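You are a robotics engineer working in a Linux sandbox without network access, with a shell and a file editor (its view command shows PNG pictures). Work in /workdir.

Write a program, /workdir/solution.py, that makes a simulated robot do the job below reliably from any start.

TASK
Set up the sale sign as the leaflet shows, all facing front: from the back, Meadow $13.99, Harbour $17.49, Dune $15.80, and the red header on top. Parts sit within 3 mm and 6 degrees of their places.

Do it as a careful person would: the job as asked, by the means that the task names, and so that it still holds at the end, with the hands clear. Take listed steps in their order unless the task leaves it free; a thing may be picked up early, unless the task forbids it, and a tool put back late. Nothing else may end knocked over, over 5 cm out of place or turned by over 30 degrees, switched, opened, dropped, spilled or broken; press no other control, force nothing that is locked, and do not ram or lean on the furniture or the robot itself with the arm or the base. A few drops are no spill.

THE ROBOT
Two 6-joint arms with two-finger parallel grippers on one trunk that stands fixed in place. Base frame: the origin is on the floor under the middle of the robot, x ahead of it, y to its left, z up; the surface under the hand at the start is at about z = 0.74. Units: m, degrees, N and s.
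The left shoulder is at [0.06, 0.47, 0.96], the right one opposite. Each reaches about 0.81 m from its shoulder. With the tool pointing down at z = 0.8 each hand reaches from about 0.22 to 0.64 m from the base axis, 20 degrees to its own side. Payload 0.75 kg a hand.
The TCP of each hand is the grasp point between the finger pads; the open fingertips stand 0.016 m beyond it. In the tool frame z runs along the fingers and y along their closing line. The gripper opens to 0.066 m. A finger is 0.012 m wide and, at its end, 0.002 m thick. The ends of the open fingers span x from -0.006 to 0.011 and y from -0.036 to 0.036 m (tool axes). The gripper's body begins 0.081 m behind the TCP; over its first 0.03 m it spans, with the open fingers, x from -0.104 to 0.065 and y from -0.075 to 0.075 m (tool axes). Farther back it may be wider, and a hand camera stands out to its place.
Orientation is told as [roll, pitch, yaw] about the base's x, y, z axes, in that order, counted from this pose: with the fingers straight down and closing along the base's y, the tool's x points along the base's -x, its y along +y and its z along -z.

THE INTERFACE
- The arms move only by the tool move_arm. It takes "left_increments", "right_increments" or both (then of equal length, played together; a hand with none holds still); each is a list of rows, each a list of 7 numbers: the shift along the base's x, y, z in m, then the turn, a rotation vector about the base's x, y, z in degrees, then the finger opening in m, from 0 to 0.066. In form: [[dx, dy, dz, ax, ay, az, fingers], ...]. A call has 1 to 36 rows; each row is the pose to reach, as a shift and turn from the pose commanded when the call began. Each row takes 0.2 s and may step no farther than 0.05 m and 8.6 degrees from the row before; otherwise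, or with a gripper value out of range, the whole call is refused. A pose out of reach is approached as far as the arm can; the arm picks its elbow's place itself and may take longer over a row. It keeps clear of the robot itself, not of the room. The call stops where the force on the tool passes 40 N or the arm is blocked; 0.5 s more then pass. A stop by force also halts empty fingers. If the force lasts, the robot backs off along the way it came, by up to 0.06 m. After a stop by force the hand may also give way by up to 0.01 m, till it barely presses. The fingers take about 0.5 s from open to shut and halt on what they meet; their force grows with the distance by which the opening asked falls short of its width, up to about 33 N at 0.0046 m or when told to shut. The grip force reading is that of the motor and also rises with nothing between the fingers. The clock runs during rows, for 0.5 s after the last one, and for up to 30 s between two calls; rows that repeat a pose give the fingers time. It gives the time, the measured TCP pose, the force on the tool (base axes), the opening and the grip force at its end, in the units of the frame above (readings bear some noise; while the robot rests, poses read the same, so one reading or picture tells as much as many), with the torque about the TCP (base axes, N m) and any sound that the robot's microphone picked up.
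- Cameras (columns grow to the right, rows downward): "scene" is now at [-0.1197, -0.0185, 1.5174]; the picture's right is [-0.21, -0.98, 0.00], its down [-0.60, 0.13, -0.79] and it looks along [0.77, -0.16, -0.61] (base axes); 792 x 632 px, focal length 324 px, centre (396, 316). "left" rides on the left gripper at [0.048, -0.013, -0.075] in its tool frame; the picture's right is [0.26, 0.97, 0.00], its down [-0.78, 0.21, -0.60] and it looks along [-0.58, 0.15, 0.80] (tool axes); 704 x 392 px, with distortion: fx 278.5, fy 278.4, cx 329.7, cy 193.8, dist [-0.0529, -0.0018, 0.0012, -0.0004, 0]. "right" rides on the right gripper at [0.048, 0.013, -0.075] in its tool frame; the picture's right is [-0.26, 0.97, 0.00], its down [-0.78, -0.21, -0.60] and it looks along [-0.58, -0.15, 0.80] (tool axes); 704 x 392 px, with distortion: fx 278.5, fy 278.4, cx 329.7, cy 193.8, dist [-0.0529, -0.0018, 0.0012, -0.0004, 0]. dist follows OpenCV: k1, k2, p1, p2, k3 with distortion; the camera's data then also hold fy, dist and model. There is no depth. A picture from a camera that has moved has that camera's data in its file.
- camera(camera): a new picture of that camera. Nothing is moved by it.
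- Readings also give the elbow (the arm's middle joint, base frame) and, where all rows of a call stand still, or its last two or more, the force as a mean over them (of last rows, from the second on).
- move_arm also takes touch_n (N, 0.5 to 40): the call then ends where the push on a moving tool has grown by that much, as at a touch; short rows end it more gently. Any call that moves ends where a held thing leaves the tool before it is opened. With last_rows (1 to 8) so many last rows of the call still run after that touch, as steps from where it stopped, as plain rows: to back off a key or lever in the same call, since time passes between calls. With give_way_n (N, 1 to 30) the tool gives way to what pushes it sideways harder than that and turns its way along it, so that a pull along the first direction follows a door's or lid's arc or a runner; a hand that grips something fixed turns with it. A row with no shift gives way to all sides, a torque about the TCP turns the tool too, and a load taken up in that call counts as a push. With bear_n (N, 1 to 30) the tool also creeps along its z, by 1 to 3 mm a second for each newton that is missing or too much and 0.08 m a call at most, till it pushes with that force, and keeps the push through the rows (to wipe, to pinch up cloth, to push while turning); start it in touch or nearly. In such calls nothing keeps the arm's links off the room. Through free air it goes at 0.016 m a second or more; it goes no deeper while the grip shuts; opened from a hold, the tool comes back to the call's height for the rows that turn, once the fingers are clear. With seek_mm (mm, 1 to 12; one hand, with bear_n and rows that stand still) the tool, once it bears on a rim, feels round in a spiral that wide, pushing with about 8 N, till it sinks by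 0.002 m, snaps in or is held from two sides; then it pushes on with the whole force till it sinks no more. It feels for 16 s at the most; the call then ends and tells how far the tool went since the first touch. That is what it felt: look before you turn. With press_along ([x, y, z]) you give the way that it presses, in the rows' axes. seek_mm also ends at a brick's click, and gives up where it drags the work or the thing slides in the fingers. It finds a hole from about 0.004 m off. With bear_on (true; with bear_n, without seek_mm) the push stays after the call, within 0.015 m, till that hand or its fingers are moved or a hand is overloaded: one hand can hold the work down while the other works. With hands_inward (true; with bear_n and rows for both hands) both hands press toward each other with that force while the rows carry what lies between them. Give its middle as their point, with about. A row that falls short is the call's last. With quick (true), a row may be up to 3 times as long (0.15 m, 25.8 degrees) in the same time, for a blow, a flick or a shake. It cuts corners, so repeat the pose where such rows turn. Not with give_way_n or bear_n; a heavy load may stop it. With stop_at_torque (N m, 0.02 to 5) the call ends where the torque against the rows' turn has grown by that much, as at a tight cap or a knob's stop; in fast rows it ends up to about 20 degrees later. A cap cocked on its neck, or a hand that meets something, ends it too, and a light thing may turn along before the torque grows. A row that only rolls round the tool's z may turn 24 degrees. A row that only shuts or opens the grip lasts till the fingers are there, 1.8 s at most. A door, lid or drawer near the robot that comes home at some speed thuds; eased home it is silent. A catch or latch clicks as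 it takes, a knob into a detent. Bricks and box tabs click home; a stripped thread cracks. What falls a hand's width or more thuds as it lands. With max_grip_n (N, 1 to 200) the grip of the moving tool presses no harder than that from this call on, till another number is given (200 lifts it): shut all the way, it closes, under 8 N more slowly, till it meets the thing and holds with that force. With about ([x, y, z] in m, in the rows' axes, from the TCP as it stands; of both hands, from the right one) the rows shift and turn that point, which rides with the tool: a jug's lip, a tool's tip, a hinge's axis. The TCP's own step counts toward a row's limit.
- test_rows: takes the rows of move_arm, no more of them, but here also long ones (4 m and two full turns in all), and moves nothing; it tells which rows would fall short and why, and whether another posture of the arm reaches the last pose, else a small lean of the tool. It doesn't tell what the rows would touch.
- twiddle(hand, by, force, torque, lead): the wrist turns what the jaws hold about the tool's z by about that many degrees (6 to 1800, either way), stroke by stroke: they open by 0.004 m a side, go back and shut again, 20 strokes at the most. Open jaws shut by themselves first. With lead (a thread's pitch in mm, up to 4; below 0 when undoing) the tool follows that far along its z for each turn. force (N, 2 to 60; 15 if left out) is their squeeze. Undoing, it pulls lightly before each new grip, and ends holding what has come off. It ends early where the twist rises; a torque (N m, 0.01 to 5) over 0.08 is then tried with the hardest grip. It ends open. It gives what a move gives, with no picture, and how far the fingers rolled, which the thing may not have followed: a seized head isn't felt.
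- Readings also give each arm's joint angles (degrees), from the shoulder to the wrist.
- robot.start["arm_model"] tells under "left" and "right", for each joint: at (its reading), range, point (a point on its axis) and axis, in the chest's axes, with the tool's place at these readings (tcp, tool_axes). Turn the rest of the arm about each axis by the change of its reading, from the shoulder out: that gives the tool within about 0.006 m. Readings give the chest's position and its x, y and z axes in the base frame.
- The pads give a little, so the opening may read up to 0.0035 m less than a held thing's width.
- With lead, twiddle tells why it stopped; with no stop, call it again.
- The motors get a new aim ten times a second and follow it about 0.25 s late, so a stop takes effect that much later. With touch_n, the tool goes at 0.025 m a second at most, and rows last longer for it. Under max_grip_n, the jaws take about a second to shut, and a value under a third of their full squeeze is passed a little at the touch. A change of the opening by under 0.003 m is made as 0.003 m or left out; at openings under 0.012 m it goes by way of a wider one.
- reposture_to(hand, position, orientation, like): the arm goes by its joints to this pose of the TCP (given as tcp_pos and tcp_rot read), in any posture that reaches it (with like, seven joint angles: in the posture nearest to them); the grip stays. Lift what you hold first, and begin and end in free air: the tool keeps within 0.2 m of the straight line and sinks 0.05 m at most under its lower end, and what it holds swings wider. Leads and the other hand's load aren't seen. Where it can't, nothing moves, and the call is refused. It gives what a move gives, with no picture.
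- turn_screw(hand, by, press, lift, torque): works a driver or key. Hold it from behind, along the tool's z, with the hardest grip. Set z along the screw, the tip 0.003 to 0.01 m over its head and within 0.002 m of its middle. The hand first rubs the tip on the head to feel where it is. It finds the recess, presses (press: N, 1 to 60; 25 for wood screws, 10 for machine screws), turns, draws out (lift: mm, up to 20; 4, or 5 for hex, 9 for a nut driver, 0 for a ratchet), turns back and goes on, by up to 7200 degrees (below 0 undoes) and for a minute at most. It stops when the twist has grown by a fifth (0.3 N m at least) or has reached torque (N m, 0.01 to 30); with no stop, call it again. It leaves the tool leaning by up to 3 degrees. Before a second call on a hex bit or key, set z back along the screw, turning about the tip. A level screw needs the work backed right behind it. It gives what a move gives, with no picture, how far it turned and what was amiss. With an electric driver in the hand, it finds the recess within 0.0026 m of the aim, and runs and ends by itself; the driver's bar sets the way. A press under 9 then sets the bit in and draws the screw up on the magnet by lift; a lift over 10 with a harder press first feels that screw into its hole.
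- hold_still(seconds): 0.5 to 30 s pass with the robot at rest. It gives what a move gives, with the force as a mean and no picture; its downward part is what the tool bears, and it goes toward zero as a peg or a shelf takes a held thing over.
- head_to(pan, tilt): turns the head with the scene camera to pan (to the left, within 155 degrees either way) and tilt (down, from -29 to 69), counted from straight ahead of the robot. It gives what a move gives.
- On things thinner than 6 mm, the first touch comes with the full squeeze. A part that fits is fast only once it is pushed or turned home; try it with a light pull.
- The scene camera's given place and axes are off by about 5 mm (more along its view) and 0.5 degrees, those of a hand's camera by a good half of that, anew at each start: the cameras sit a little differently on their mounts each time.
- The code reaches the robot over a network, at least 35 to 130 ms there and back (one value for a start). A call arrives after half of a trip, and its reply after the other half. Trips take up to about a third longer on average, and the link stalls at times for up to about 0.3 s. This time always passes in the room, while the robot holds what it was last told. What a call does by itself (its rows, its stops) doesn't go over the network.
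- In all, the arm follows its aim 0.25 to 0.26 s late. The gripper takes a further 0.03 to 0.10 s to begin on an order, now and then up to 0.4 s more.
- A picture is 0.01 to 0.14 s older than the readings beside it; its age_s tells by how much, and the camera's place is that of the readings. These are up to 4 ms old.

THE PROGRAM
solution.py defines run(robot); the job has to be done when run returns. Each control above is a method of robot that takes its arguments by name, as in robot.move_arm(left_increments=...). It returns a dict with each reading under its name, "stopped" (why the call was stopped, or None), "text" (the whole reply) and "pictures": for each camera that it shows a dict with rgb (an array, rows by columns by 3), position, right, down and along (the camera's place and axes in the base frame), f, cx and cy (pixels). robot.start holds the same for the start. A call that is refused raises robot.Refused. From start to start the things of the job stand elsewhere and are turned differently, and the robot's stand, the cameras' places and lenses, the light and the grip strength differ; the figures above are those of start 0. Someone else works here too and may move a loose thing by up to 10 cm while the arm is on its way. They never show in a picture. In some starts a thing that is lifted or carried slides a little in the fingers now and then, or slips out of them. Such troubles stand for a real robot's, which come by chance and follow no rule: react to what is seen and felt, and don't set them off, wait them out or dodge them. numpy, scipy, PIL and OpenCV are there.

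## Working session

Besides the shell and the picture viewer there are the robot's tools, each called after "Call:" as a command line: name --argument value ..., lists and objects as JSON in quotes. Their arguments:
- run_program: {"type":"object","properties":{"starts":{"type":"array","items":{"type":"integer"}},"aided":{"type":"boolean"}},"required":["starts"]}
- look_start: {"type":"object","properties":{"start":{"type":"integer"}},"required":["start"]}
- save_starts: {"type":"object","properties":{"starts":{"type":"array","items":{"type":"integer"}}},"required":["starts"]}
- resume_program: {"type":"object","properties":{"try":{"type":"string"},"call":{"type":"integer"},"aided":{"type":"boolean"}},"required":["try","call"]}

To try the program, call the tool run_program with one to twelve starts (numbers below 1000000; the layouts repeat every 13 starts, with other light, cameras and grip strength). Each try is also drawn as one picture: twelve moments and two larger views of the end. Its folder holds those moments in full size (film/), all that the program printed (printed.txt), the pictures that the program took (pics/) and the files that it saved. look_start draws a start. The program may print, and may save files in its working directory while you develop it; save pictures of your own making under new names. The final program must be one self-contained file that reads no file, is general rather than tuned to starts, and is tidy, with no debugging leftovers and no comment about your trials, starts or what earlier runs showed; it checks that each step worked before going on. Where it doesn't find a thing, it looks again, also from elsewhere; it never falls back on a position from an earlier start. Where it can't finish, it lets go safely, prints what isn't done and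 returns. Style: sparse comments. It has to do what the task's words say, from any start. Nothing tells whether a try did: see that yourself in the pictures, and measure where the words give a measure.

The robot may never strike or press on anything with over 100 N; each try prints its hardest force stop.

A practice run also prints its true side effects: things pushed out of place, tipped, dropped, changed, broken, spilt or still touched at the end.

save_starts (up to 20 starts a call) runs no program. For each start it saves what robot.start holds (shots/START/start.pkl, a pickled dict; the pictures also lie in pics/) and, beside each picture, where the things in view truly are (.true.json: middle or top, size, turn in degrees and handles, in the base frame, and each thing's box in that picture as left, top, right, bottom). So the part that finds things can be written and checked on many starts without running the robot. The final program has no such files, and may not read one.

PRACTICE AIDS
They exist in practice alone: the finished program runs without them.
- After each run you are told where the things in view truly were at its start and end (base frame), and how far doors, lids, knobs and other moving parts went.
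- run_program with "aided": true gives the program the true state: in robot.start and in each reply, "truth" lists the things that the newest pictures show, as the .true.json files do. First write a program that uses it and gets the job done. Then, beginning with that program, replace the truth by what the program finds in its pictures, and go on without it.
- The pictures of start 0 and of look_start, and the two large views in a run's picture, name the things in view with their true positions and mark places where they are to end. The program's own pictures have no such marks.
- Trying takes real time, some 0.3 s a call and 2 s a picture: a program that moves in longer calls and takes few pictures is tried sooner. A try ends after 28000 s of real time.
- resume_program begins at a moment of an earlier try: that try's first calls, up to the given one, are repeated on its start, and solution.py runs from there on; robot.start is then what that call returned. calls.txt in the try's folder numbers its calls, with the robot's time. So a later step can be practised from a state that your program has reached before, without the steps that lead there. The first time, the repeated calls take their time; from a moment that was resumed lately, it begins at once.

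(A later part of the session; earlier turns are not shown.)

View /workdir/v/a.png

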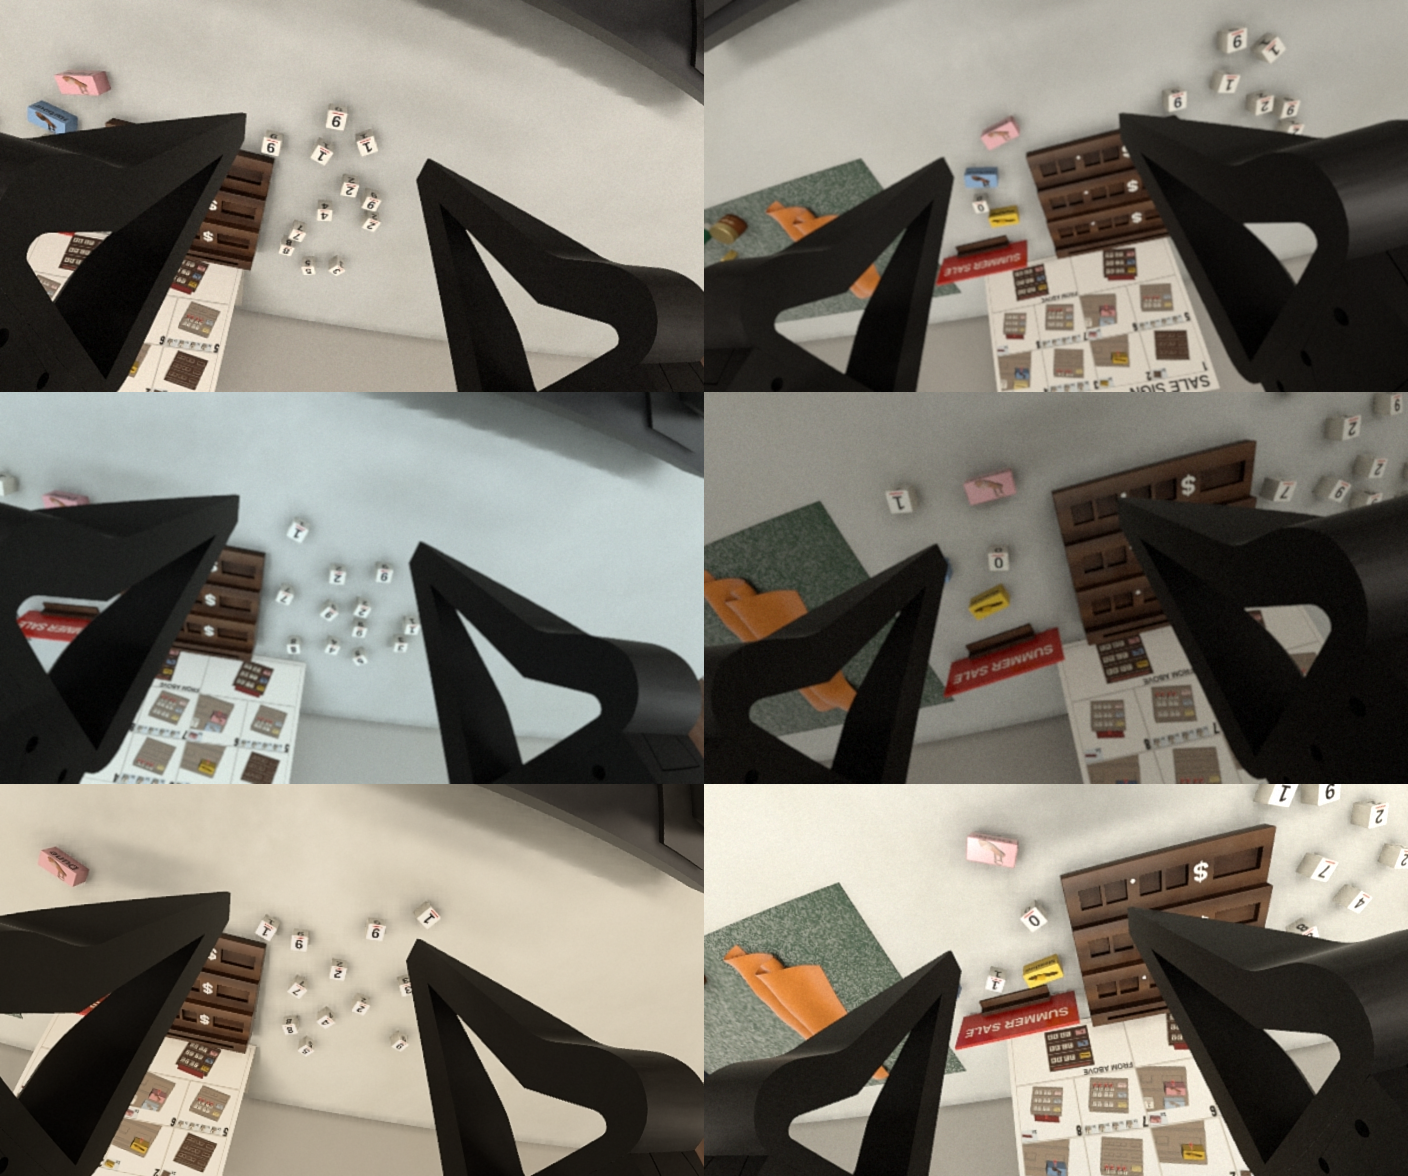

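```bash
cd /workdir; cat > geo.py <<'E'
import numpy as np, pickle, cv2
def ray(p,u,v):
    x,y=(u-p['cx'])/p['f'],(v-p['cy'])/p.get('fy',p['f'])
    return np.array(p['right'])*x+np.array(p['down'])*y+np.array(p['along'])
def hit(p,u,v,z):
    r=ray(p,u,v); o=np.array(p['position']); return o+r*(z-o[2])/r[2]
E
python3 -c "
from geo import *
np.set_printoptions(precision=3,suppress=True)
d=pickle.load(open('shots/0/start.pkl','rb')); p=d['pictures']['scene']
f=lambda x,y,z: hit(p,220+(x+.5)/4-.5,240+(y+.5)/4-.5,z)
print('FL',f(481,672,.74),'FR',f(816,617,.74))
print('dollars',f(590,602,.756),f(577,526,.772),f(565,456,.788))
print('dots',f(699,594,.756),f(681,519,.772),f(666,450,.788))
print('back',f(457,415,.80),f(745,378,.80))
print('leaflet bottom',f(352,438,.74))
for s in range(13):
    d=pickle.load(open(f'shots/{s}/start.pkl','rb')); p=d['pictures']['scene']
    # orthophoto
    X,Y=np.meshgrid(np.arange(0.9,0.25,-0.002),np.arange(0.6,-0.6,-0.002),indexing='ij')
    P=np.stack([X,Y,X*0+.76],-1)-p['position']
    z=P@p['along']; u=P@p['right']/z*p['f']+p['cx']; v=P@p['down']/z*p['f']+p['cy']
    o=cv2.remap(p['rgb'][...,::-1],u.astype('f4'),v.astype('f4'),cv2.INTER_CUBIC)
    for sy in (.47,-.47):
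        for r in (.6,.7,.75):
            cv2.circle(o,(int((.6-sy)/.002),int((.9-.06)/.002)),int(r/.002),(0,255,0) if sy>0 else (255,0,0),1)
    cv2.imwrite(f'v/o{s}.png',o)
cv2.imwrite('v/a.png',np.vstack([np.hstack([cv2.imread(f'v/o{s}.png') for s in r]) for r in [(0,1),(2,3),(5,8),(10,11)]]))
"
```

```text
FL [0.475 0.02  0.74 ] FR [ 0.472 -0.228  0.74 ]
dollars [ 0.508 -0.064  0.756] [ 0.57  -0.063  0.772] [ 0.632 -0.063  0.788]
dots [ 0.499 -0.144  0.756] [ 0.561 -0.143  0.772] [ 0.622 -0.143  0.788]
back [0.685 0.018 0.8  ] [ 0.681 -0.222  0.8  ]
leaflet bottom [0.741 0.112 0.74 ]
```

View /workdir/v/a.png

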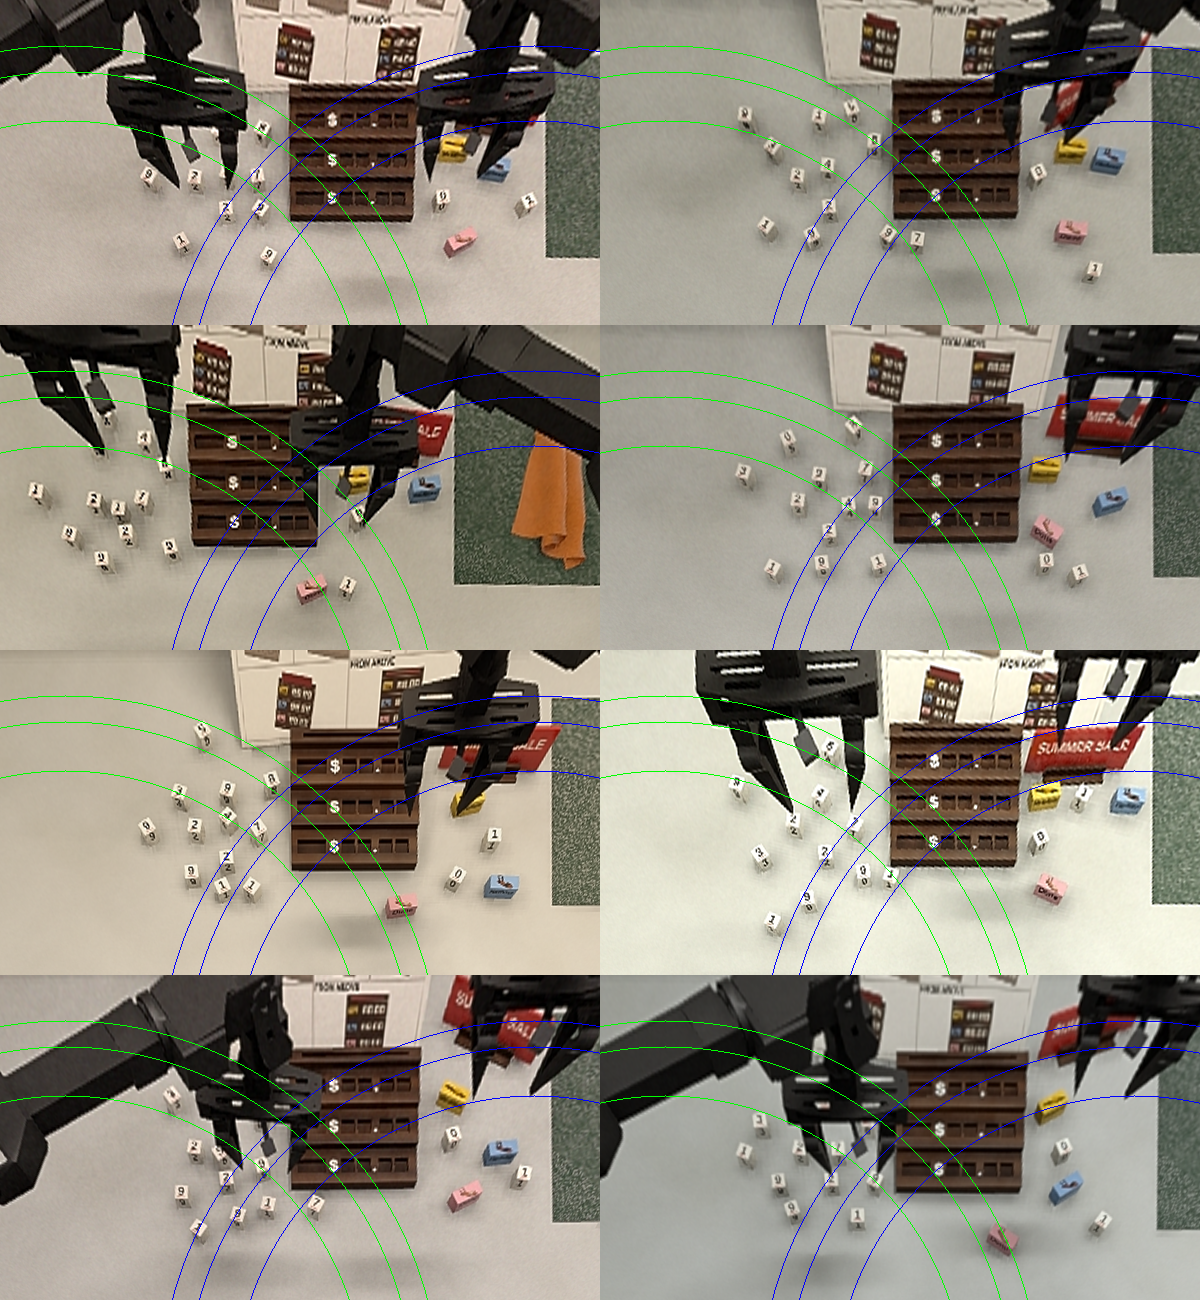

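```bash
cd /workdir; cat > kin.py <<'E'
import numpy as np, pickle
from scipy.spatial.transform import Rotation as Rot
R0=np.diag([-1.,1,-1])
def fk(m,q):
    R=np.eye(3); t=np.zeros(3); pts=[]
    for a,p,d in zip(m['axis'],m['point'],np.radians(np.array(q)-m['at'])):
        a=np.array(a); pts.append(R@np.array(p)+t)
        if not a.any(): continue
        J=Rot.from_rotvec(a/np.linalg.norm(a)*d).as_matrix()
        t=t+R@(np.array(p)-J@p); R=R@J
    return R@m['tcp']+t+[0,0,.96], R@np.array(m['tool_axes']).T, np.array(pts)+[0,0,.96]
if __name__=='__main__':
    np.set_printoptions(precision=4,suppress=True)
    for s in (0,1,5):
      d=pickle.load(open(f'shots/{s}/start.pkl','rb'))
      for h in ('left','right'):
        m=d['arm_model'][h]
        for q in ([0,0,0,90,0,0,0],[0,0,0,2,0,0,0],[0,-60,0,2,0,0,0],[0,0,0,90,0,90,0])[:4 if s==0 else 1]:
            p,R,pts=fk(m,q); print(s,h,q,p,R[:,0],R[:,2],pts[3],pts[5],np.linalg.norm(pts[5]-pts[1]).round(4))
E
python3 kin.py
cat > solution.py <<'E'
import time, numpy as np
def run(robot):
    print(robot.start.keys())
    print(robot.start['truth'] if 'truth' in robot.start else None)
    t=time.time()
    r=robot.move_arm(right_increments=[[0,0,0.01,0,0,0,0.066]])
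    print(time.time()-t, r.keys(), r['pictures'].keys()); print(r['text'])
    t=time.time()
    r=robot.camera(camera='right'); print(time.time()-t, r.keys(), r['text'])
    t=time.time()
    r=robot.hold_still(seconds=0.5); print(time.time()-t, r.keys(), r['text'])
    r=robot.test_rows(right_increments=[[0.5,0,-0.2,0,0,0,0.066]]); print(r)
    r=robot.move_arm(right_increments=[[0,0,0.01,0,0,5,0.066],[0,0,0.01,5,0,10,0.066],[0,0,0.01,10,0,15,0.066],[0,0,0.01,15,5,20,0.066],[0,0,0.01,20,10,25,0.066]]); print(r['text'])
    print({k:v for k,v in r['pictures'].get('right',{}).items() if k!='rgb'})
    print([a for a in dir(robot) if not a.startswith('_')])
E
```

```text
0 left [0, 0, 0, 90, 0, 0, 0] [0.6193 0.47   1.26  ] [ 0.0009 -0.0008 -1.    ] [1.     0.0001 0.0009] [0.1196 0.47   1.26  ] [0.4195 0.47   1.26  ] 0.4683
0 left [0, 0, 0, 2, 0, 0, 0] [0.137  0.47   1.7593] [ 0.9995 -0.0008 -0.034 ] [0.034  0.0001 0.9994] [0.1196 0.47   1.26  ] [0.1301 0.47   1.5598] 0.6038
0 left [0, -60, 0, 2, 0, 0, 0] [-0.5938  0.47    1.4263] [ 0.5292 -0.0008  0.8485] [-0.8485  0.0001  0.5292] [-0.17    0.47    1.1616] [-0.4244  0.4701  1.3205] 0.6038
0 left [0, 0, 0, 90, 0, 90, 0] [0.4196 0.47   1.0603] [-1.     -0.0007 -0.0009] [ 0.0009 -0.0001 -1.    ] [0.1196 0.47   1.26  ] [0.4195 0.47   1.26  ] 0.4683
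0 right [0, 0, 0, 90, 0, 0, 0] [ 0.6194 -0.47    1.26  ] [ 0.0007  0.0009 -1.    ] [ 1.     -0.0001  0.0007] [ 0.1196 -0.47    1.26  ] [ 0.4195 -0.47    1.26  ] 0.4683
0 right [0, 0, 0, 2, 0, 0, 0] [ 0.1369 -0.4699  1.7595] [ 0.9994  0.0008 -0.0342] [ 0.0342 -0.      0.9994] [ 0.1196 -0.47    1.26  ] [ 0.13   -0.47    1.5598] 0.6038
0 right [0, -60, 0, 2, 0, 0, 0] [-0.5939 -0.4699  1.4264] [0.5293 0.0008 0.8485] [-0.8484  0.      0.5293] [-0.17   -0.47    1.1616] [-0.4244 -0.47    1.3205] 0.6038
0 right [0, 0, 0, 90, 0, 90, 0] [ 0.4196 -0.4699  1.0602] [-1.      0.0009 -0.0007] [ 0.0007 -0.     -1.    ] [ 0.1196 -0.47    1.26  ] [ 0.4195 -0.47    1.26  ] 0.4683
1 left [0, 0, 0, 90, 0, 0, 0] [0.6193 0.4701 1.2601] [ 0.0009 -0.0007 -1.    ] [1.     0.     0.0008] [0.1196 0.47   1.26  ] [0.4195 0.47   1.26  ] 0.4682
1 right [0, 0, 0, 90, 0, 0, 0] [ 0.6192 -0.47    1.2601] [ 0.0008  0.0007 -1.    ] [ 1.     -0.      0.0008] [ 0.1196 -0.47    1.26  ] [ 0.4195 -0.47    1.26  ] 0.4682
5 left [0, 0, 0, 90, 0, 0, 0] [0.6192 0.47   1.2601] [ 0.0008 -0.0008 -1.    ] [1.     0.0001 0.0008] [0.1196 0.47   1.26  ] [0.4195 0.47   1.26  ] 0.4682
5 right [0, 0, 0, 90, 0, 0, 0] [ 0.6193 -0.47    1.26  ] [ 0.0006  0.0009 -1.    ] [ 1.     -0.0001  0.0006] [ 0.1196 -0.47    1.26  ] [ 0.4196 -0.47    1.26  ] 0.4683
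```

Call:
run_program --starts '[0]' --aided true

```text
start 0: the program ran to its end; ended at 4 s after 5 calls; force stops 0; side effects: none; picture: runs/003_start0/film.png
truly, at the start (base frame, m): dune style block middle [0.421, -0.331, 0.754], turned -61.0 degrees; harbour style block middle [0.571, -0.4, 0.754], turned -98.0 degrees; meadow style block middle [0.61, -0.319, 0.754], turned -92.0 degrees; number one cube middle [0.551, 0.14, 0.754], turned -109.0 degrees; number five cube middle [0.698, 0.146, 0.754], turned -67.0 degrees; number eight cube middle [0.639, 0.069, 0.754], turned -117.0 degrees; number zero cube middle [0.504, -0.292, 0.754], turned -84.0 degrees; number one cube middle [0.497, -0.465, 0.754], turned -65.0 degrees; number seven cube middle [0.545, 0.08, 0.754], turned -82.0 degrees; number four cube middle [0.638, 0.156, 0.754], turned -106.0 degrees; number nine cube middle [0.387, 0.057, 0.754], turned -120.0 degrees; number one cube middle [0.415, 0.232, 0.754], turned -61.0 degrees; number three cube middle [0.615, 0.297, 0.754], turned -89.0 degrees; number nine cube middle [0.48, 0.074, 0.754], turned -124.0 degrees; number nine cube middle [0.545, 0.296, 0.754], turned -120.0 degrees; sale header middle [0.677, -0.386, 0.781], turned -95.0 degrees
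truly, at the end (base frame, m): dune style block middle [0.421, -0.331, 0.754], turned -61.0 degrees; harbour style block middle [0.571, -0.4, 0.754], turned -98.0 degrees; meadow style block middle [0.61, -0.319, 0.754], turned -92.0 degrees; number one cube middle [0.551, 0.14, 0.754], turned -109.0 degrees; number five cube middle [0.698, 0.146, 0.754], turned -67.0 degrees; number eight cube middle [0.639, 0.069, 0.754], turned -117.0 degrees; number zero cube middle [0.504, -0.292, 0.754], turned -84.0 degrees; number one cube middle [0.497, -0.465, 0.754], turned -65.0 degrees; number seven cube middle [0.545, 0.08, 0.754], turned -82.0 degrees; number four cube middle [0.638, 0.156, 0.754], turned -106.0 degrees; number nine cube middle [0.387, 0.057, 0.754], turned -120.0 degrees; number one cube middle [0.415, 0.232, 0.754], turned -61.0 degrees; number three cube middle [0.615, 0.297, 0.754], turned -89.0 degrees; number nine cube middle [0.48, 0.074, 0.754], turned -124.0 degrees; number nine cube middle [0.545, 0.296, 0.754], turned -120.0 degrees; sale header middle [0.677, -0.386, 0.781], turned -95.0 degrees
 0.028], 'yaw': -67.0, 'tilt': 0, 'foot_top_z': [0.74, 0.768]}, {'name': 'number eight cube', 'centre': [0.639, 0.069, 0.754], 'size': [0.026, 0.026, 0.028], 'yaw': -117.0, 'tilt': 0, 'foot_top_z': [0.74, 0.768]}, {'name': 'number zero cube', 'centre': [0.504, -0.292, 0.754], 'size': [0.026, 0.026, 0.028], 'yaw': -84.0, 'tilt': 0, 'foot_top_z': [0.74, 0.768]}, {'name': 'number one cube', 'centre': [0.497, -0.465, 0.754], 'size': [0.026, 0.026, 0.028], 'yaw': -65.0, 'tilt': 0, 'foot_top_z': [0.74, 0.768]}, {'name': 'number seven cube', 'centre': [0.545, 0.08, 0.754], 'size': [0.026, 0.026, 0.028], 'yaw': -82.0, 'tilt': 0, 'foot_top_z': [0.74, 0.768]},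 {'name': 'number four cube', 'centre': [0.638, 0.156, 0.754], 'size': [0.026, 0.026, 0.028], 'yaw': -106.0, 'tilt': 0, 'foot_top_z': [0.74, 0.768]}, {'name': 'number nine cube', 'centre': [0.387, 0.057, 0.754], 'size': [0.026, 0.026, 0.028], 'yaw': -120.0, 'tilt': 0, 'foot_top_z': [0.74, 0.768]}, {'name': 'number one cube', 'centre': [0.415, 0.232, 0.754], 'size': [0.026, 0.026, 0.028], 'yaw': -61.0, 'tilt': 0, 'foot_top_z': [0.74, 0.768]}, {'name': 'number three cube', 'centre': [0.615, 0.297, 0.754], 'size': [0.026, 0.026, 0.028], 'yaw': -89.0, 'tilt': 0, 'foot_top_z': [0.74, 0.768]}, {'name': 'number nine cube', 'centre': [0.48, 0.074, 0.754], 'size': [0.026, 0.026, 0.028], 'yaw': -124.0, 'tilt': 0, 'foot_top_z': [0.74, 0.768]}, {'name': 'number nine cube', 'centre': [0.545, 0.296, 0.754], 'size': [0.026, 0.026, 0.028], 'yaw': -120.0, 'tilt': 0, 'foot_top_z': [0.74, 0.768]}, {'name': 'sale header', 'centre': [0.677, -0.386, 0.781], 'size': [0.2, 0.006, 0.07], 'yaw': -95.0, 'tilt': 0, 'foot_top_z': [0.746, 0.816]}], 'pictures': {}}
time_s: 3.7
left_tcp_pos: [0.3316, 0.1232, 1.0118]
left_tcp_rot: [0.5, 0.5, 0.1]
left_force: [3.3, -3.5, 1.2]
left_moment: [0.21, 0.08, 0.01]
left_finger_gap: 0.0659
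left_grasp_force: 0.0
left_joint angles: [51.9, 16.8, 0.0, 76.8, 0.2, 87.2, 51.9]
left_elbow: [0.1491, 0.3569, 1.2301]
right_tcp_pos: [0.3513, -0.2255, 1.0214]
right_tcp_rot: [21.3, 5.6, 26.1]
right_force: [-8.9, -4.3, -4.6]
right_moment: [0.01, -0.18, -0.05]
right_finger_gap: 0.0659
right_grasp_force: 0.1
right_joint angles: [28.9, 6.1, 0.0, 92.6, 21.6, 86.1, 1.4]
right_elbow: [0.14, -0.426, 1.2519]
right joints allow a turn about the tool's z of: [170.0, -170.0]
chest position: [-0.0001, -0.0, 0.96]
chest axes: [[1.0, 0.0, 0.0], [0.0, 1.0, 0.0], [0.0, 0.0, 1.0]]
head pan, tilt: [-12.0, 37.8]
{}
['Refused', 'start']
```

```bash
cd /workdir; ls -R runs/003_start0; cat runs/003_start0/calls.txt; python3 - <<'E'
import re
t=open('runs/003_start0/printed.txt').read()
t=re.sub(r"\{'name'[^}]*\},? ?","",t)
print(t[:4500])
E
```

```text
runs/003_start0:
calls.txt
film
film.png
pics
printed.txt
solution.py

runs/003_start0/film:
00_0s.png
01_0s.png
02_0s.png
03_0s.png
04_0s.png
05_0s.png
06_4s.png
07_4s.png
08_4s.png
09_4s.png
10_4s.png
11_4s.png

runs/003_start0/pics:
000_left.json
000_left.png
000_right.json
000_right.png
000_scene.json
000_scene.png
002_right.json
002_right.png
1 0.8 s move_arm
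2 0.9 s camera
3 2.0 s hold_still
4 2.1 s test_rows
5 3.7 s move_arm
dict_keys(['stopped', 'text', 'time_s', 'left_tcp_pos', 'left_tcp_rot', 'left_force', 'left_moment', 'left_finger_gap', 'left_grasp_force', 'left_joint angles', 'left_elbow', 'right_tcp_pos', 'right_tcp_rot', 'right_force', 'right_moment', 'right_finger_gap', 'right_grasp_force', 'right_joint angles', 'right_elbow', 'chest position', 'chest axes', 'head pan, tilt', 'truth', 'pictures', 'arm_model'])
[]
1.3900926113128662 dict_keys(['stopped', 'text', 'time_s', 'left_tcp_pos', 'left_tcp_rot', 'left_force', 'left_moment', 'left_finger_gap', 'left_grasp_force', 'left_joint angles', 'left_elbow', 'right_tcp_pos', 'right_tcp_rot', 'right_force', 'right_moment', 'right_finger_gap', 'right_grasp_force', 'right_joint angles', 'right_elbow', "right joints allow a turn about the tool's z of", 'chest position', 'chest axes', 'head pan, tilt', 'truth', 'pictures']) dict_keys([])
time_s: 0.8
left_tcp_pos: [0.3317, 0.123, 1.0122]
left_tcp_rot: [0.4, 0.5, 0.1]
left_force: [3.8, -4.6, 3.7]
left_moment: [0.22, 0.12, 0.01]
left_finger_gap: 0.0659
left_grasp_force: 0.0
left_joint angles: [51.9, 16.8, 0.0, 76.7, 0.2, 87.2, 51.9]
left_elbow: [0.1491, 0.3569, 1.2301]
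right_tcp_pos: [0.3519, -0.2252, 1.0049]
right_tcp_rot: [-0.7, 0.9, 0.1]
right_force: [-3.4, -4.3, -5.2]
right_moment: [0.17, -0.11, -0.04]
right_finger_gap: 0.0659
right_grasp_force: 0.0
right_joint angles: [40.0, 5.7, 0.0, 93.5, 0.1, 82.0, 39.8]
right_elbow: [0.128, -0.413, 1.2531]
right joints allow a turn about the tool's z of: [130.0, -210.0]
chest position: [-0.0001, -0.0, 0.96]
chest axes: [[1.0, 0.0, 0.0], [0.0, 1.0, 0.0], [0.0, 0.0, 1.0]]
head pan, tilt: [-12.0, 37.8]
0.9178211688995361 dict_keys(['stopped', 'text', 'taken', 'truth', 'pictures']) taken
1.650538444519043 dict_keys(['stopped', 'text', 'time_s', 'left_tcp_pos', 'left_tcp_rot', 'left_force', 'left_mean force', 'left_moment', 'left_finger_gap', 'left_grasp_force', 'left_joint angles', 'left_elbow', 'right_tcp_pos', 'right_tcp_rot', 'right_force', 'right_mean force', 'right_moment', 'right_finger_gap', 'right_grasp_force', 'right_joint angles', 'right_elbow', 'chest position', 'chest axes', 'head pan, tilt', 'truth', 'pictures']) time_s: 2.0
left_tcp_pos: [0.3317, 0.1231, 1.012]
left_tcp_rot: [0.5, 0.5, 0.1]
left_force: [3.7, -5.1, 3.1]
left_mean force: [3.67, -5.07, 2.81]
left_moment: [0.25, 0.11, 0.01]
left_finger_gap: 0.0659
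left_grasp_force: 0.1
left_joint angles: [51.9, 16.8, 0.0, 76.7, 0.2, 87.2, 51.9]
left_elbow: [0.1491, 0.3569, 1.2301]
right_tcp_pos: [0.352, -0.2252, 1.0055]
right_tcp_rot: [-0.7, 0.9, 0.1]
right_force: [-3.5, -3.1, -4.5]
right_mean force: [-2.82, -3.03, -4.64]
right_moment: [0.19, -0.08, 0.01]
right_finger_gap: 0.0659
right_grasp_force: 0.0
right_joint angles: [40.0, 5.7, 0.0, 93.4, 0.0, 82.1, 39.8]
right_elbow: [0.128, -0.413, 1.2531]
chest position: [-0.0001, -0.0, 0.96]
chest axes: [[1.0, 0.0, 0.0], [0.0, 1.0, 0.0], [0.0, 0.0, 1.0]]
head pan, tilt: [-12.0, 37.8]
{'stopped': None, 'text': 'right hand would fall short: row 1 (row 1: the arm is stretched; short by 0.281 m and 0.0 degrees; no clear posture reaches the last pose from here)', 'right hand would fall short': 'row 1 (row 1: the arm is stretched; short by 0.281 m and 0.0 degrees; no clear posture reaches the last pose from here)', 'truth': [], 'pictures': {}}
time_s: 3.7
left_tcp_pos: [0.3316, 0.1232, 1.0118]
left_tcp_rot: [0.5, 0.5, 0.1]
left_force: [3.3, -3.5, 1.2]
left_moment: [0.21, 0.08, 0.01]
left_finger_gap: 0.0659
left_grasp_force: 0.0
left_joint angles: [51.9, 16.8, 0.0, 76.8, 0.2, 87.2, 51.9]
left_elbow: [0.1491, 0.3569, 1.2301]
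right_tcp_pos: [0.3513, -0.2255, 1.0214]
right_tcp_rot: [21.3, 5.6, 26.1]
right_force: [-8.9, -4.3, -4.6]
right_moment: [0.01, -0.18, -0.05]
right_finger_gap: 0.0659
right_grasp_force: 0.1
right_joint angles: [28.9, 6.1, 0.0, 92.6, 21.6, 86.1, 1.4]
right_elbow: [0.14, -0.426, 1.2519]
right joints allow a turn about the tool's z of: [170.0, -170.0]
chest position: [-0.0001, -0.0, 0.96]
chest axes: [[1.0, 0.0, 0.0], [0.0, 1.0, 0.0], [0.0, 0.0, 1.0]]
head pan, tilt: [-12.0, 37.8]
{}
['Refused', 'start']
```

```bash
cd /workdir; cat > lib0.py <<'E'
import time, pickle, numpy as np
from scipy.spatial.transform import Rotation as Rot
R0=np.diag([-1.,1,-1])
def rpy(*a): return Rot.from_euler('xyz',a,degrees=True).as_matrix()@R0
def rv(v): return Rot.from_rotvec(v,degrees=True).as_matrix()
class B:
    def __init__(s,robot):
        s.r=robot; s.last=robot.start; s.log=[]
        s.cmd={h:s.pose(h) for h in ('left','right')}; s.gap={'left':.066,'right':.066}
    def pose(s,h): return np.array(s.last[h+'_tcp_pos']),rpy(*s.last[h+'_tcp_rot'])
    def go(s,h,p,R,gap=None,step=.035,astep=7,**k):
        if gap is not None: s.gap[h]=gap
        p=np.array(p,float)
        while True:
            p0,Q=s.cmd[h]; d=p-p0; w=Rot.from_matrix(R@Q.T).as_rotvec(degrees=True)
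            n=max(1,int(np.ceil(max(np.linalg.norm(d)/step,np.linalg.norm(w)/astep)))); m=min(n,34)
            rows=[[*(d*i/n),*(w*i/n),s.gap[h]] for i in range(1,m+1)]; rows.append(rows[-1])
            s.last=s.r.move_arm(**{h+'_increments':[[float(x) for x in r] for r in rows]},**k)
            s.cmd[h]=(p0+d*m/n,rv(w*m/n)@Q)
            if s.last['stopped']:
                print('STOP',s.last['text']); s.cmd[h]=s.pose(h); return
            if m==n: break
        a,A=s.pose(h)
        print(h,p,'err',((a-p)*1e3).round(1),Rot.from_matrix(A@R.T).as_rotvec(degrees=True).round(1),s.last[h+'_joint angles'],s.last[h+'_force'],[ (k,v) for k,v in s.last.items() if 'short' in k])
    def shot(s,c,tag=''):
        r=s.r.camera(camera=c); p=r['pictures'][c]
        s.log.append(dict(cam=c,tag=tag,pic=p,read={k:v for k,v in s.last.items() if k not in('pictures','text')},truth=r.get('truth')))
        return p
    def save(s): pickle.dump(s.log,open('log.pkl','wb'))
E
cat lib0.py > solution.py; cat >> solution.py <<'E'
def run(robot):
    b=B(robot)
    b.go('left',[.3,.4,1.0],rpy(0,0,0))
    b.go('right',[.36,-.10,.93],rpy(0,0,0),gap=0); b.shot('right')
    b.go('right',[.42,-.10,.87],rpy(0,0,0),gap=.066); b.shot('right')
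    b.go('right',[.5,-.16,.86],rpy(0,0,0)); b.shot('right')
    b.go('right',[.5,-.16,.90],rpy(0,20,0)); b.shot('right')
    b.go('right',[.6,-.16,.90],rpy(0,-30,0)); b.shot('right')
    b.go('right',[.63,-.1,.91],rpy(0,-50,0)); b.shot('right')
    b.go('right',[.63,-.1,.87],rpy(0,-50,0)); b.shot('right')
    b.go('right',[.63,-.02,.93],rpy(0,-50,20)); b.shot('right')
    b.go('right',[.63,-.2,.93],rpy(0,-50,0)); b.shot('right')
    b.go('right',[.58,-.39,.86],rpy(0,0,0)); b.shot('right')
    b.go('right',[.6,-.39,.83],rpy(0,-30,0)); b.shot('right')
    b.go('right',[.6,-.45,.9],rpy(0,0,0));
    b.go('right',[.62,-.52,.86],rpy(0,0,70)); b.shot('right')
    b.go('right',[.42,-.33,.9],rpy(0,0,0))
    b.go('right',[.42,-.33,.81],rpy(0,0,29)); b.shot('right')
    b.go('right',[.4,-.1,1.0],rpy(0,0,90))
    robot.head_to(pan=-10,tilt=45); b.shot('scene')
    b.go('left',[.38,.2,1.0],rpy(0,0,0))
    b.go('left',[.38,.12,1.02],rpy(0,-55,-90)); b.shot('left')
    b.go('right',[.4,-.1,1.0],rpy(0,0,0)); b.shot('left'); b.shot('scene')
    b.go('right',[.4,-.1,1.0],rpy(0,0,0),gap=.026); b.shot('left'); b.shot('right')
    b.go('right',[.4,-.3,1.0],rpy(0,0,0));
    b.go('left',[.38,.2,1.0],rpy(0,0,0))
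    b.go('left',[.45,.1,.85],rpy(0,0,0)); b.shot('left')
    b.go('left',[.48,.074,.80],rpy(0,0,-34),gap=.045); b.shot('left')
    b.save()
E
```

```text
(no output)
```

Call:
run_program --starts '[0]'

```text
start 0: the program ran to its end; ended at 58 s after 47 calls; force stops 0; side effects: none; picture: runs/004_start0/film.png
truly, at the start (base frame, m): dune style block middle [0.421, -0.331, 0.754], turned -61.0 degrees; harbour style block middle [0.571, -0.4, 0.754], turned -98.0 degrees; meadow style block middle [0.61, -0.319, 0.754], turned -92.0 degrees; number one cube middle [0.551, 0.14, 0.754], turned -109.0 degrees; number five cube middle [0.698, 0.146, 0.754], turned -67.0 degrees; number eight cube middle [0.639, 0.069, 0.754], turned -117.0 degrees; number zero cube middle [0.504, -0.292, 0.754], turned -84.0 degrees; number one cube middle [0.497, -0.465, 0.754], turned -65.0 degrees; number seven cube middle [0.545, 0.08, 0.754], turned -82.0 degrees; number four cube middle [0.638, 0.156, 0.754], turned -106.0 degrees; number nine cube middle [0.387, 0.057, 0.754], turned -120.0 degrees; number one cube middle [0.415, 0.232, 0.754], turned -61.0 degrees; number three cube middle [0.615, 0.297, 0.754], turned -89.0 degrees; number nine cube middle [0.48, 0.074, 0.754], turned -124.0 degrees; number nine cube middle [0.545, 0.296, 0.754], turned -120.0 degrees; sale header middle [0.677, -0.386, 0.781], turned -95.0 degrees
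truly, at the end (base frame, m): dune style block middle [0.421, -0.331, 0.754], turned -61.0 degrees; harbour style block middle [0.571, -0.4, 0.754], turned -98.0 degrees; meadow style block middle [0.61, -0.319, 0.754], turned -92.0 degrees; number one cube middle [0.551, 0.14, 0.754], turned -109.0 degrees; number five cube middle [0.698, 0.146, 0.754], turned -67.0 degrees; number eight cube middle [0.639, 0.069, 0.754], turned -117.0 degrees; number zero cube middle [0.504, -0.292, 0.754], turned -84.0 degrees; number one cube middle [0.497, -0.465, 0.754], turned -65.0 degrees; number seven cube middle [0.545, 0.08, 0.754], turned -82.0 degrees; number four cube middle [0.638, 0.156, 0.754], turned -106.0 degrees; number nine cube middle [0.387, 0.057, 0.754], turned -120.0 degrees; number one cube middle [0.415, 0.232, 0.754], turned -61.0 degrees; number three cube middle [0.615, 0.297, 0.754], turned -89.0 degrees; number nine cube middle [0.48, 0.074, 0.754], turned -124.0 degrees; number nine cube middle [0.545, 0.296, 0.754], turned -120.0 degrees; sale header middle [0.677, -0.386, 0.781], turned -95.0 degrees
t [ 0.6  -0.16  0.9 ] err [ -2.7  -3.2 -25.5] [-1.1  2.   0. ] [34.9, 44.4, 0.0, 61.5, -20.7, 52.9, 44.1] [15.0, 9.9, -1.4] []
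right [ 0.63 -0.1   0.91] err [-1.3 -4.7 -6. ] [-0.5  0.6  0.2] [41.3, 48.9, 0.0, 56.2, -46.3, 44.1, 66.2] [-11.7, -10.6, 1.5] []
right [ 0.63 -0.1   0.87] err [ 0.7 -1.5  1.3] [ 0.1 -0.2  0.2] [41.4, 51.9, 0.0, 57.3, -50.6, 40.8, 72.0] [2.2, 1.8, 3.3] []
right [ 0.63 -0.02  0.93] err [ 0.7 -3.  -4.9] [-0.1  0.3  0.5] [42.6, 56.2, 0.0, 38.2, -25.8, 41.1, 34.8] [-15.9, -15.6, -0.8] []
right [ 0.63 -0.2   0.93] err [ -1.6   0.5 -25.6] [-1.   1.8  0.7] [32.9, 36.9, 0.0, 78.1, -50.1, 32.1, 67.5] [7.3, 4.3, -4.6] []
right [ 0.58 -0.39  0.86] err [-4.4 -0.6  0.1] [0.5 0.1 0.1] [8.6, 39.5, 0.0, 68.7, 0.6, 71.8, 8.2] [-14.4, -1.2, -0.1] []
right [ 0.6  -0.39  0.83] err [ -5.3  -2.6 -17.2] [0.  2.2 0. ] [9.9, 33.4, 0.0, 95.5, -11.3, 24.1, 19.1] [12.9, 1.1, -4.1] []
right [ 0.6  -0.45  0.9 ] err [-3.7  0.7 -0.7] [ 0.6  0.2 -0. ] [2.0, 40.9, 0.0, 58.4, 0.6, 80.9, 1.8] [-17.6, -0.3, -2.6] []
right [ 0.62 -0.52  0.86] err [-2.9  2.2 -1.9] [ 1.2  1.4 -0.4] [-5.2, 50.1, 0.0, 49.3, 1.0, 82.2, -75.0] [-14.6, 1.9, -0.4] []
right [ 0.42 -0.33  0.9 ] err [ 0.5 -1.  -7.5] [0.1 1.2 0.1] [20.8, 13.5, 0.0, 105.5, 0.6, 62.1, 20.4] [10.8, 3.0, -1.2] []
right [ 0.42 -0.33  0.81] err [1.5 0.8 6.4] [ 1.1 -0.1  0. ] [20.8, 21.3, 0.0, 111.0, 1.3, 47.2, -9.1] [2.7, 1.7, 2.4] []
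right [ 0.4 -0.1  1. ] err [-0.9 -1.1 -0.8] [ 0.   1.3 -0.2] [47.0, 30.7, 0.0, 57.2, 0.9, 93.0, -42.8] [-7.0, -7.9, -2.5] []
left [0.38 0.2  1.  ] err [-1.9  2.6  2.3] [-0.5  0.   0. ] [39.9, 11.3, 0.0, 86.5, 0.4, 82.0, 39.7] [-8.1, 7.5, -3.2] []
left [0.38 0.12 1.02] err [-1.9  1.7  1.5] [ 0.3  1.  -0.8] [29.9, 6.7, 0.0, 105.6, 61.7, 54.6, -92.6] [-9.0, 3.9, -2.3] []
right [ 0.4 -0.1  1. ] err [ 1.6 -0.5 -5.5] [-0.4  0.2  0.2] [47.3, 30.8, 0.0, 57.8, -0.1, 91.8, 47.0] [1.5, 0.5, -0.7] []
right [ 0.4 -0.1  1. ] err [ 1.3 -0.4 -7.3] [-0.5  0.2 -0.3] [47.3, 30.8, 0.0, 58.2, -0.1, 91.5, 47.6] [8.5, 8.1, 4.0] []
right [ 0.4 -0.3  1. ] err [ 2.1  2.7 -5.1] [-0.4  1.1  0.2] [26.7, 6.5, 0.0, 94.4, 0.1, 80.3, 26.5] [11.2, 5.1, 1.7] []
left [0.38 0.2  1.  ] err [-2.6  0.3  2.9] [-0.5 -0.2 -0.1] [40.2, 11.4, 0.0, 86.2, 0.3, 82.0, 40.0] [-9.4, 6.4, -4.6] []
left [0.45 0.1  0.85] err [-2.6  4.9  0.5] [-0.1  0.3  0. ] [43.2, 42.6, 0.0, 64.9, 0.3, 72.7, 43.0] [-9.9, 10.7, 0.9] []
left [0.48  0.074 0.8  ] err [-3.1  2.6  0. ] [-0.7  0.8  0. ] [43.0, 56.7, 0.0, 47.8, 1.1, 75.8, 8.7] [-10.0, 10.0, 0.8] []
```

```bash
cd /workdir; ls runs/004_start0 runs/004_start0/pics; cat > mont.py <<'E'
import sys,cv2,numpy as np
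def mont(ims,out,cols=2,scale=1,labels=None):
    h=max(i.shape[0] for i in ims); w=max(i.shape[1] for i in ims); T=[]
    for k,i in enumerate(ims):
        t=np.zeros((h,w,3),np.uint8); t[:i.shape[0],:i.shape[1]]=i if i.ndim==3 else i[...,None]
        t=cv2.resize(t,None,fx=scale,fy=scale,interpolation=cv2.INTER_CUBIC if scale>1 else cv2.INTER_AREA)
        if labels: cv2.putText(t,str(labels[k]),(3,14),0,.45,(0,255,0),1)
        T.append(t)
    while len(T)%cols: T.append(T[0]*0)
    cv2.imwrite(out,np.vstack([np.hstack(T[i:i+cols]) for i in range(0,len(T),cols)]))
if __name__=='__main__':
    fs=sys.argv[4:]
    mont([cv2.imread(f)[::-1,::-1] if ('left' in f or 'right' in f) else cv2.imread(f) for f in fs],sys.argv[1],int(sys.argv[2]),float(sys.argv[3]),[f.split('/')[-1] for f in fs])
E
F=($(ls runs/004_start0/pics/*right.png | tail -n +2)); python3 mont.py v/a.png 2 1 ${F[@]:0:6}; python3 mont.py v/b.png 2 1 ${F[@]:6:8}
```

```text
runs/004_start0:
calls.txt
film
film.png
log.pkl
pics
printed.txt
solution.py

runs/004_start0/pics:
000_left.json
000_left.png
000_right.json
000_right.png
000_scene.json
000_scene.png
003_right.json
003_right.png
006_right.json
006_right.png
008_right.json
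008_right.png
010_right.json
010_right.png
013_right.json
013_right.png
015_right.json
015_right.png
017_right.json
017_right.png
019_right.json
019_right.png
022_right.json
022_right.png
024_right.json
024_right.png
026_right.json
026_right.png
030_right.json
030_right.png
034_right.json
034_right.png
038_scene.json
038_scene.png
042_left.json
042_left.png
044_left.json
044_left.png
045_scene.json
045_scene.png
047_left.json
047_left.png
048_right.json
048_right.png
053_left.json
053_left.png
055_left.json
055_left.png
```

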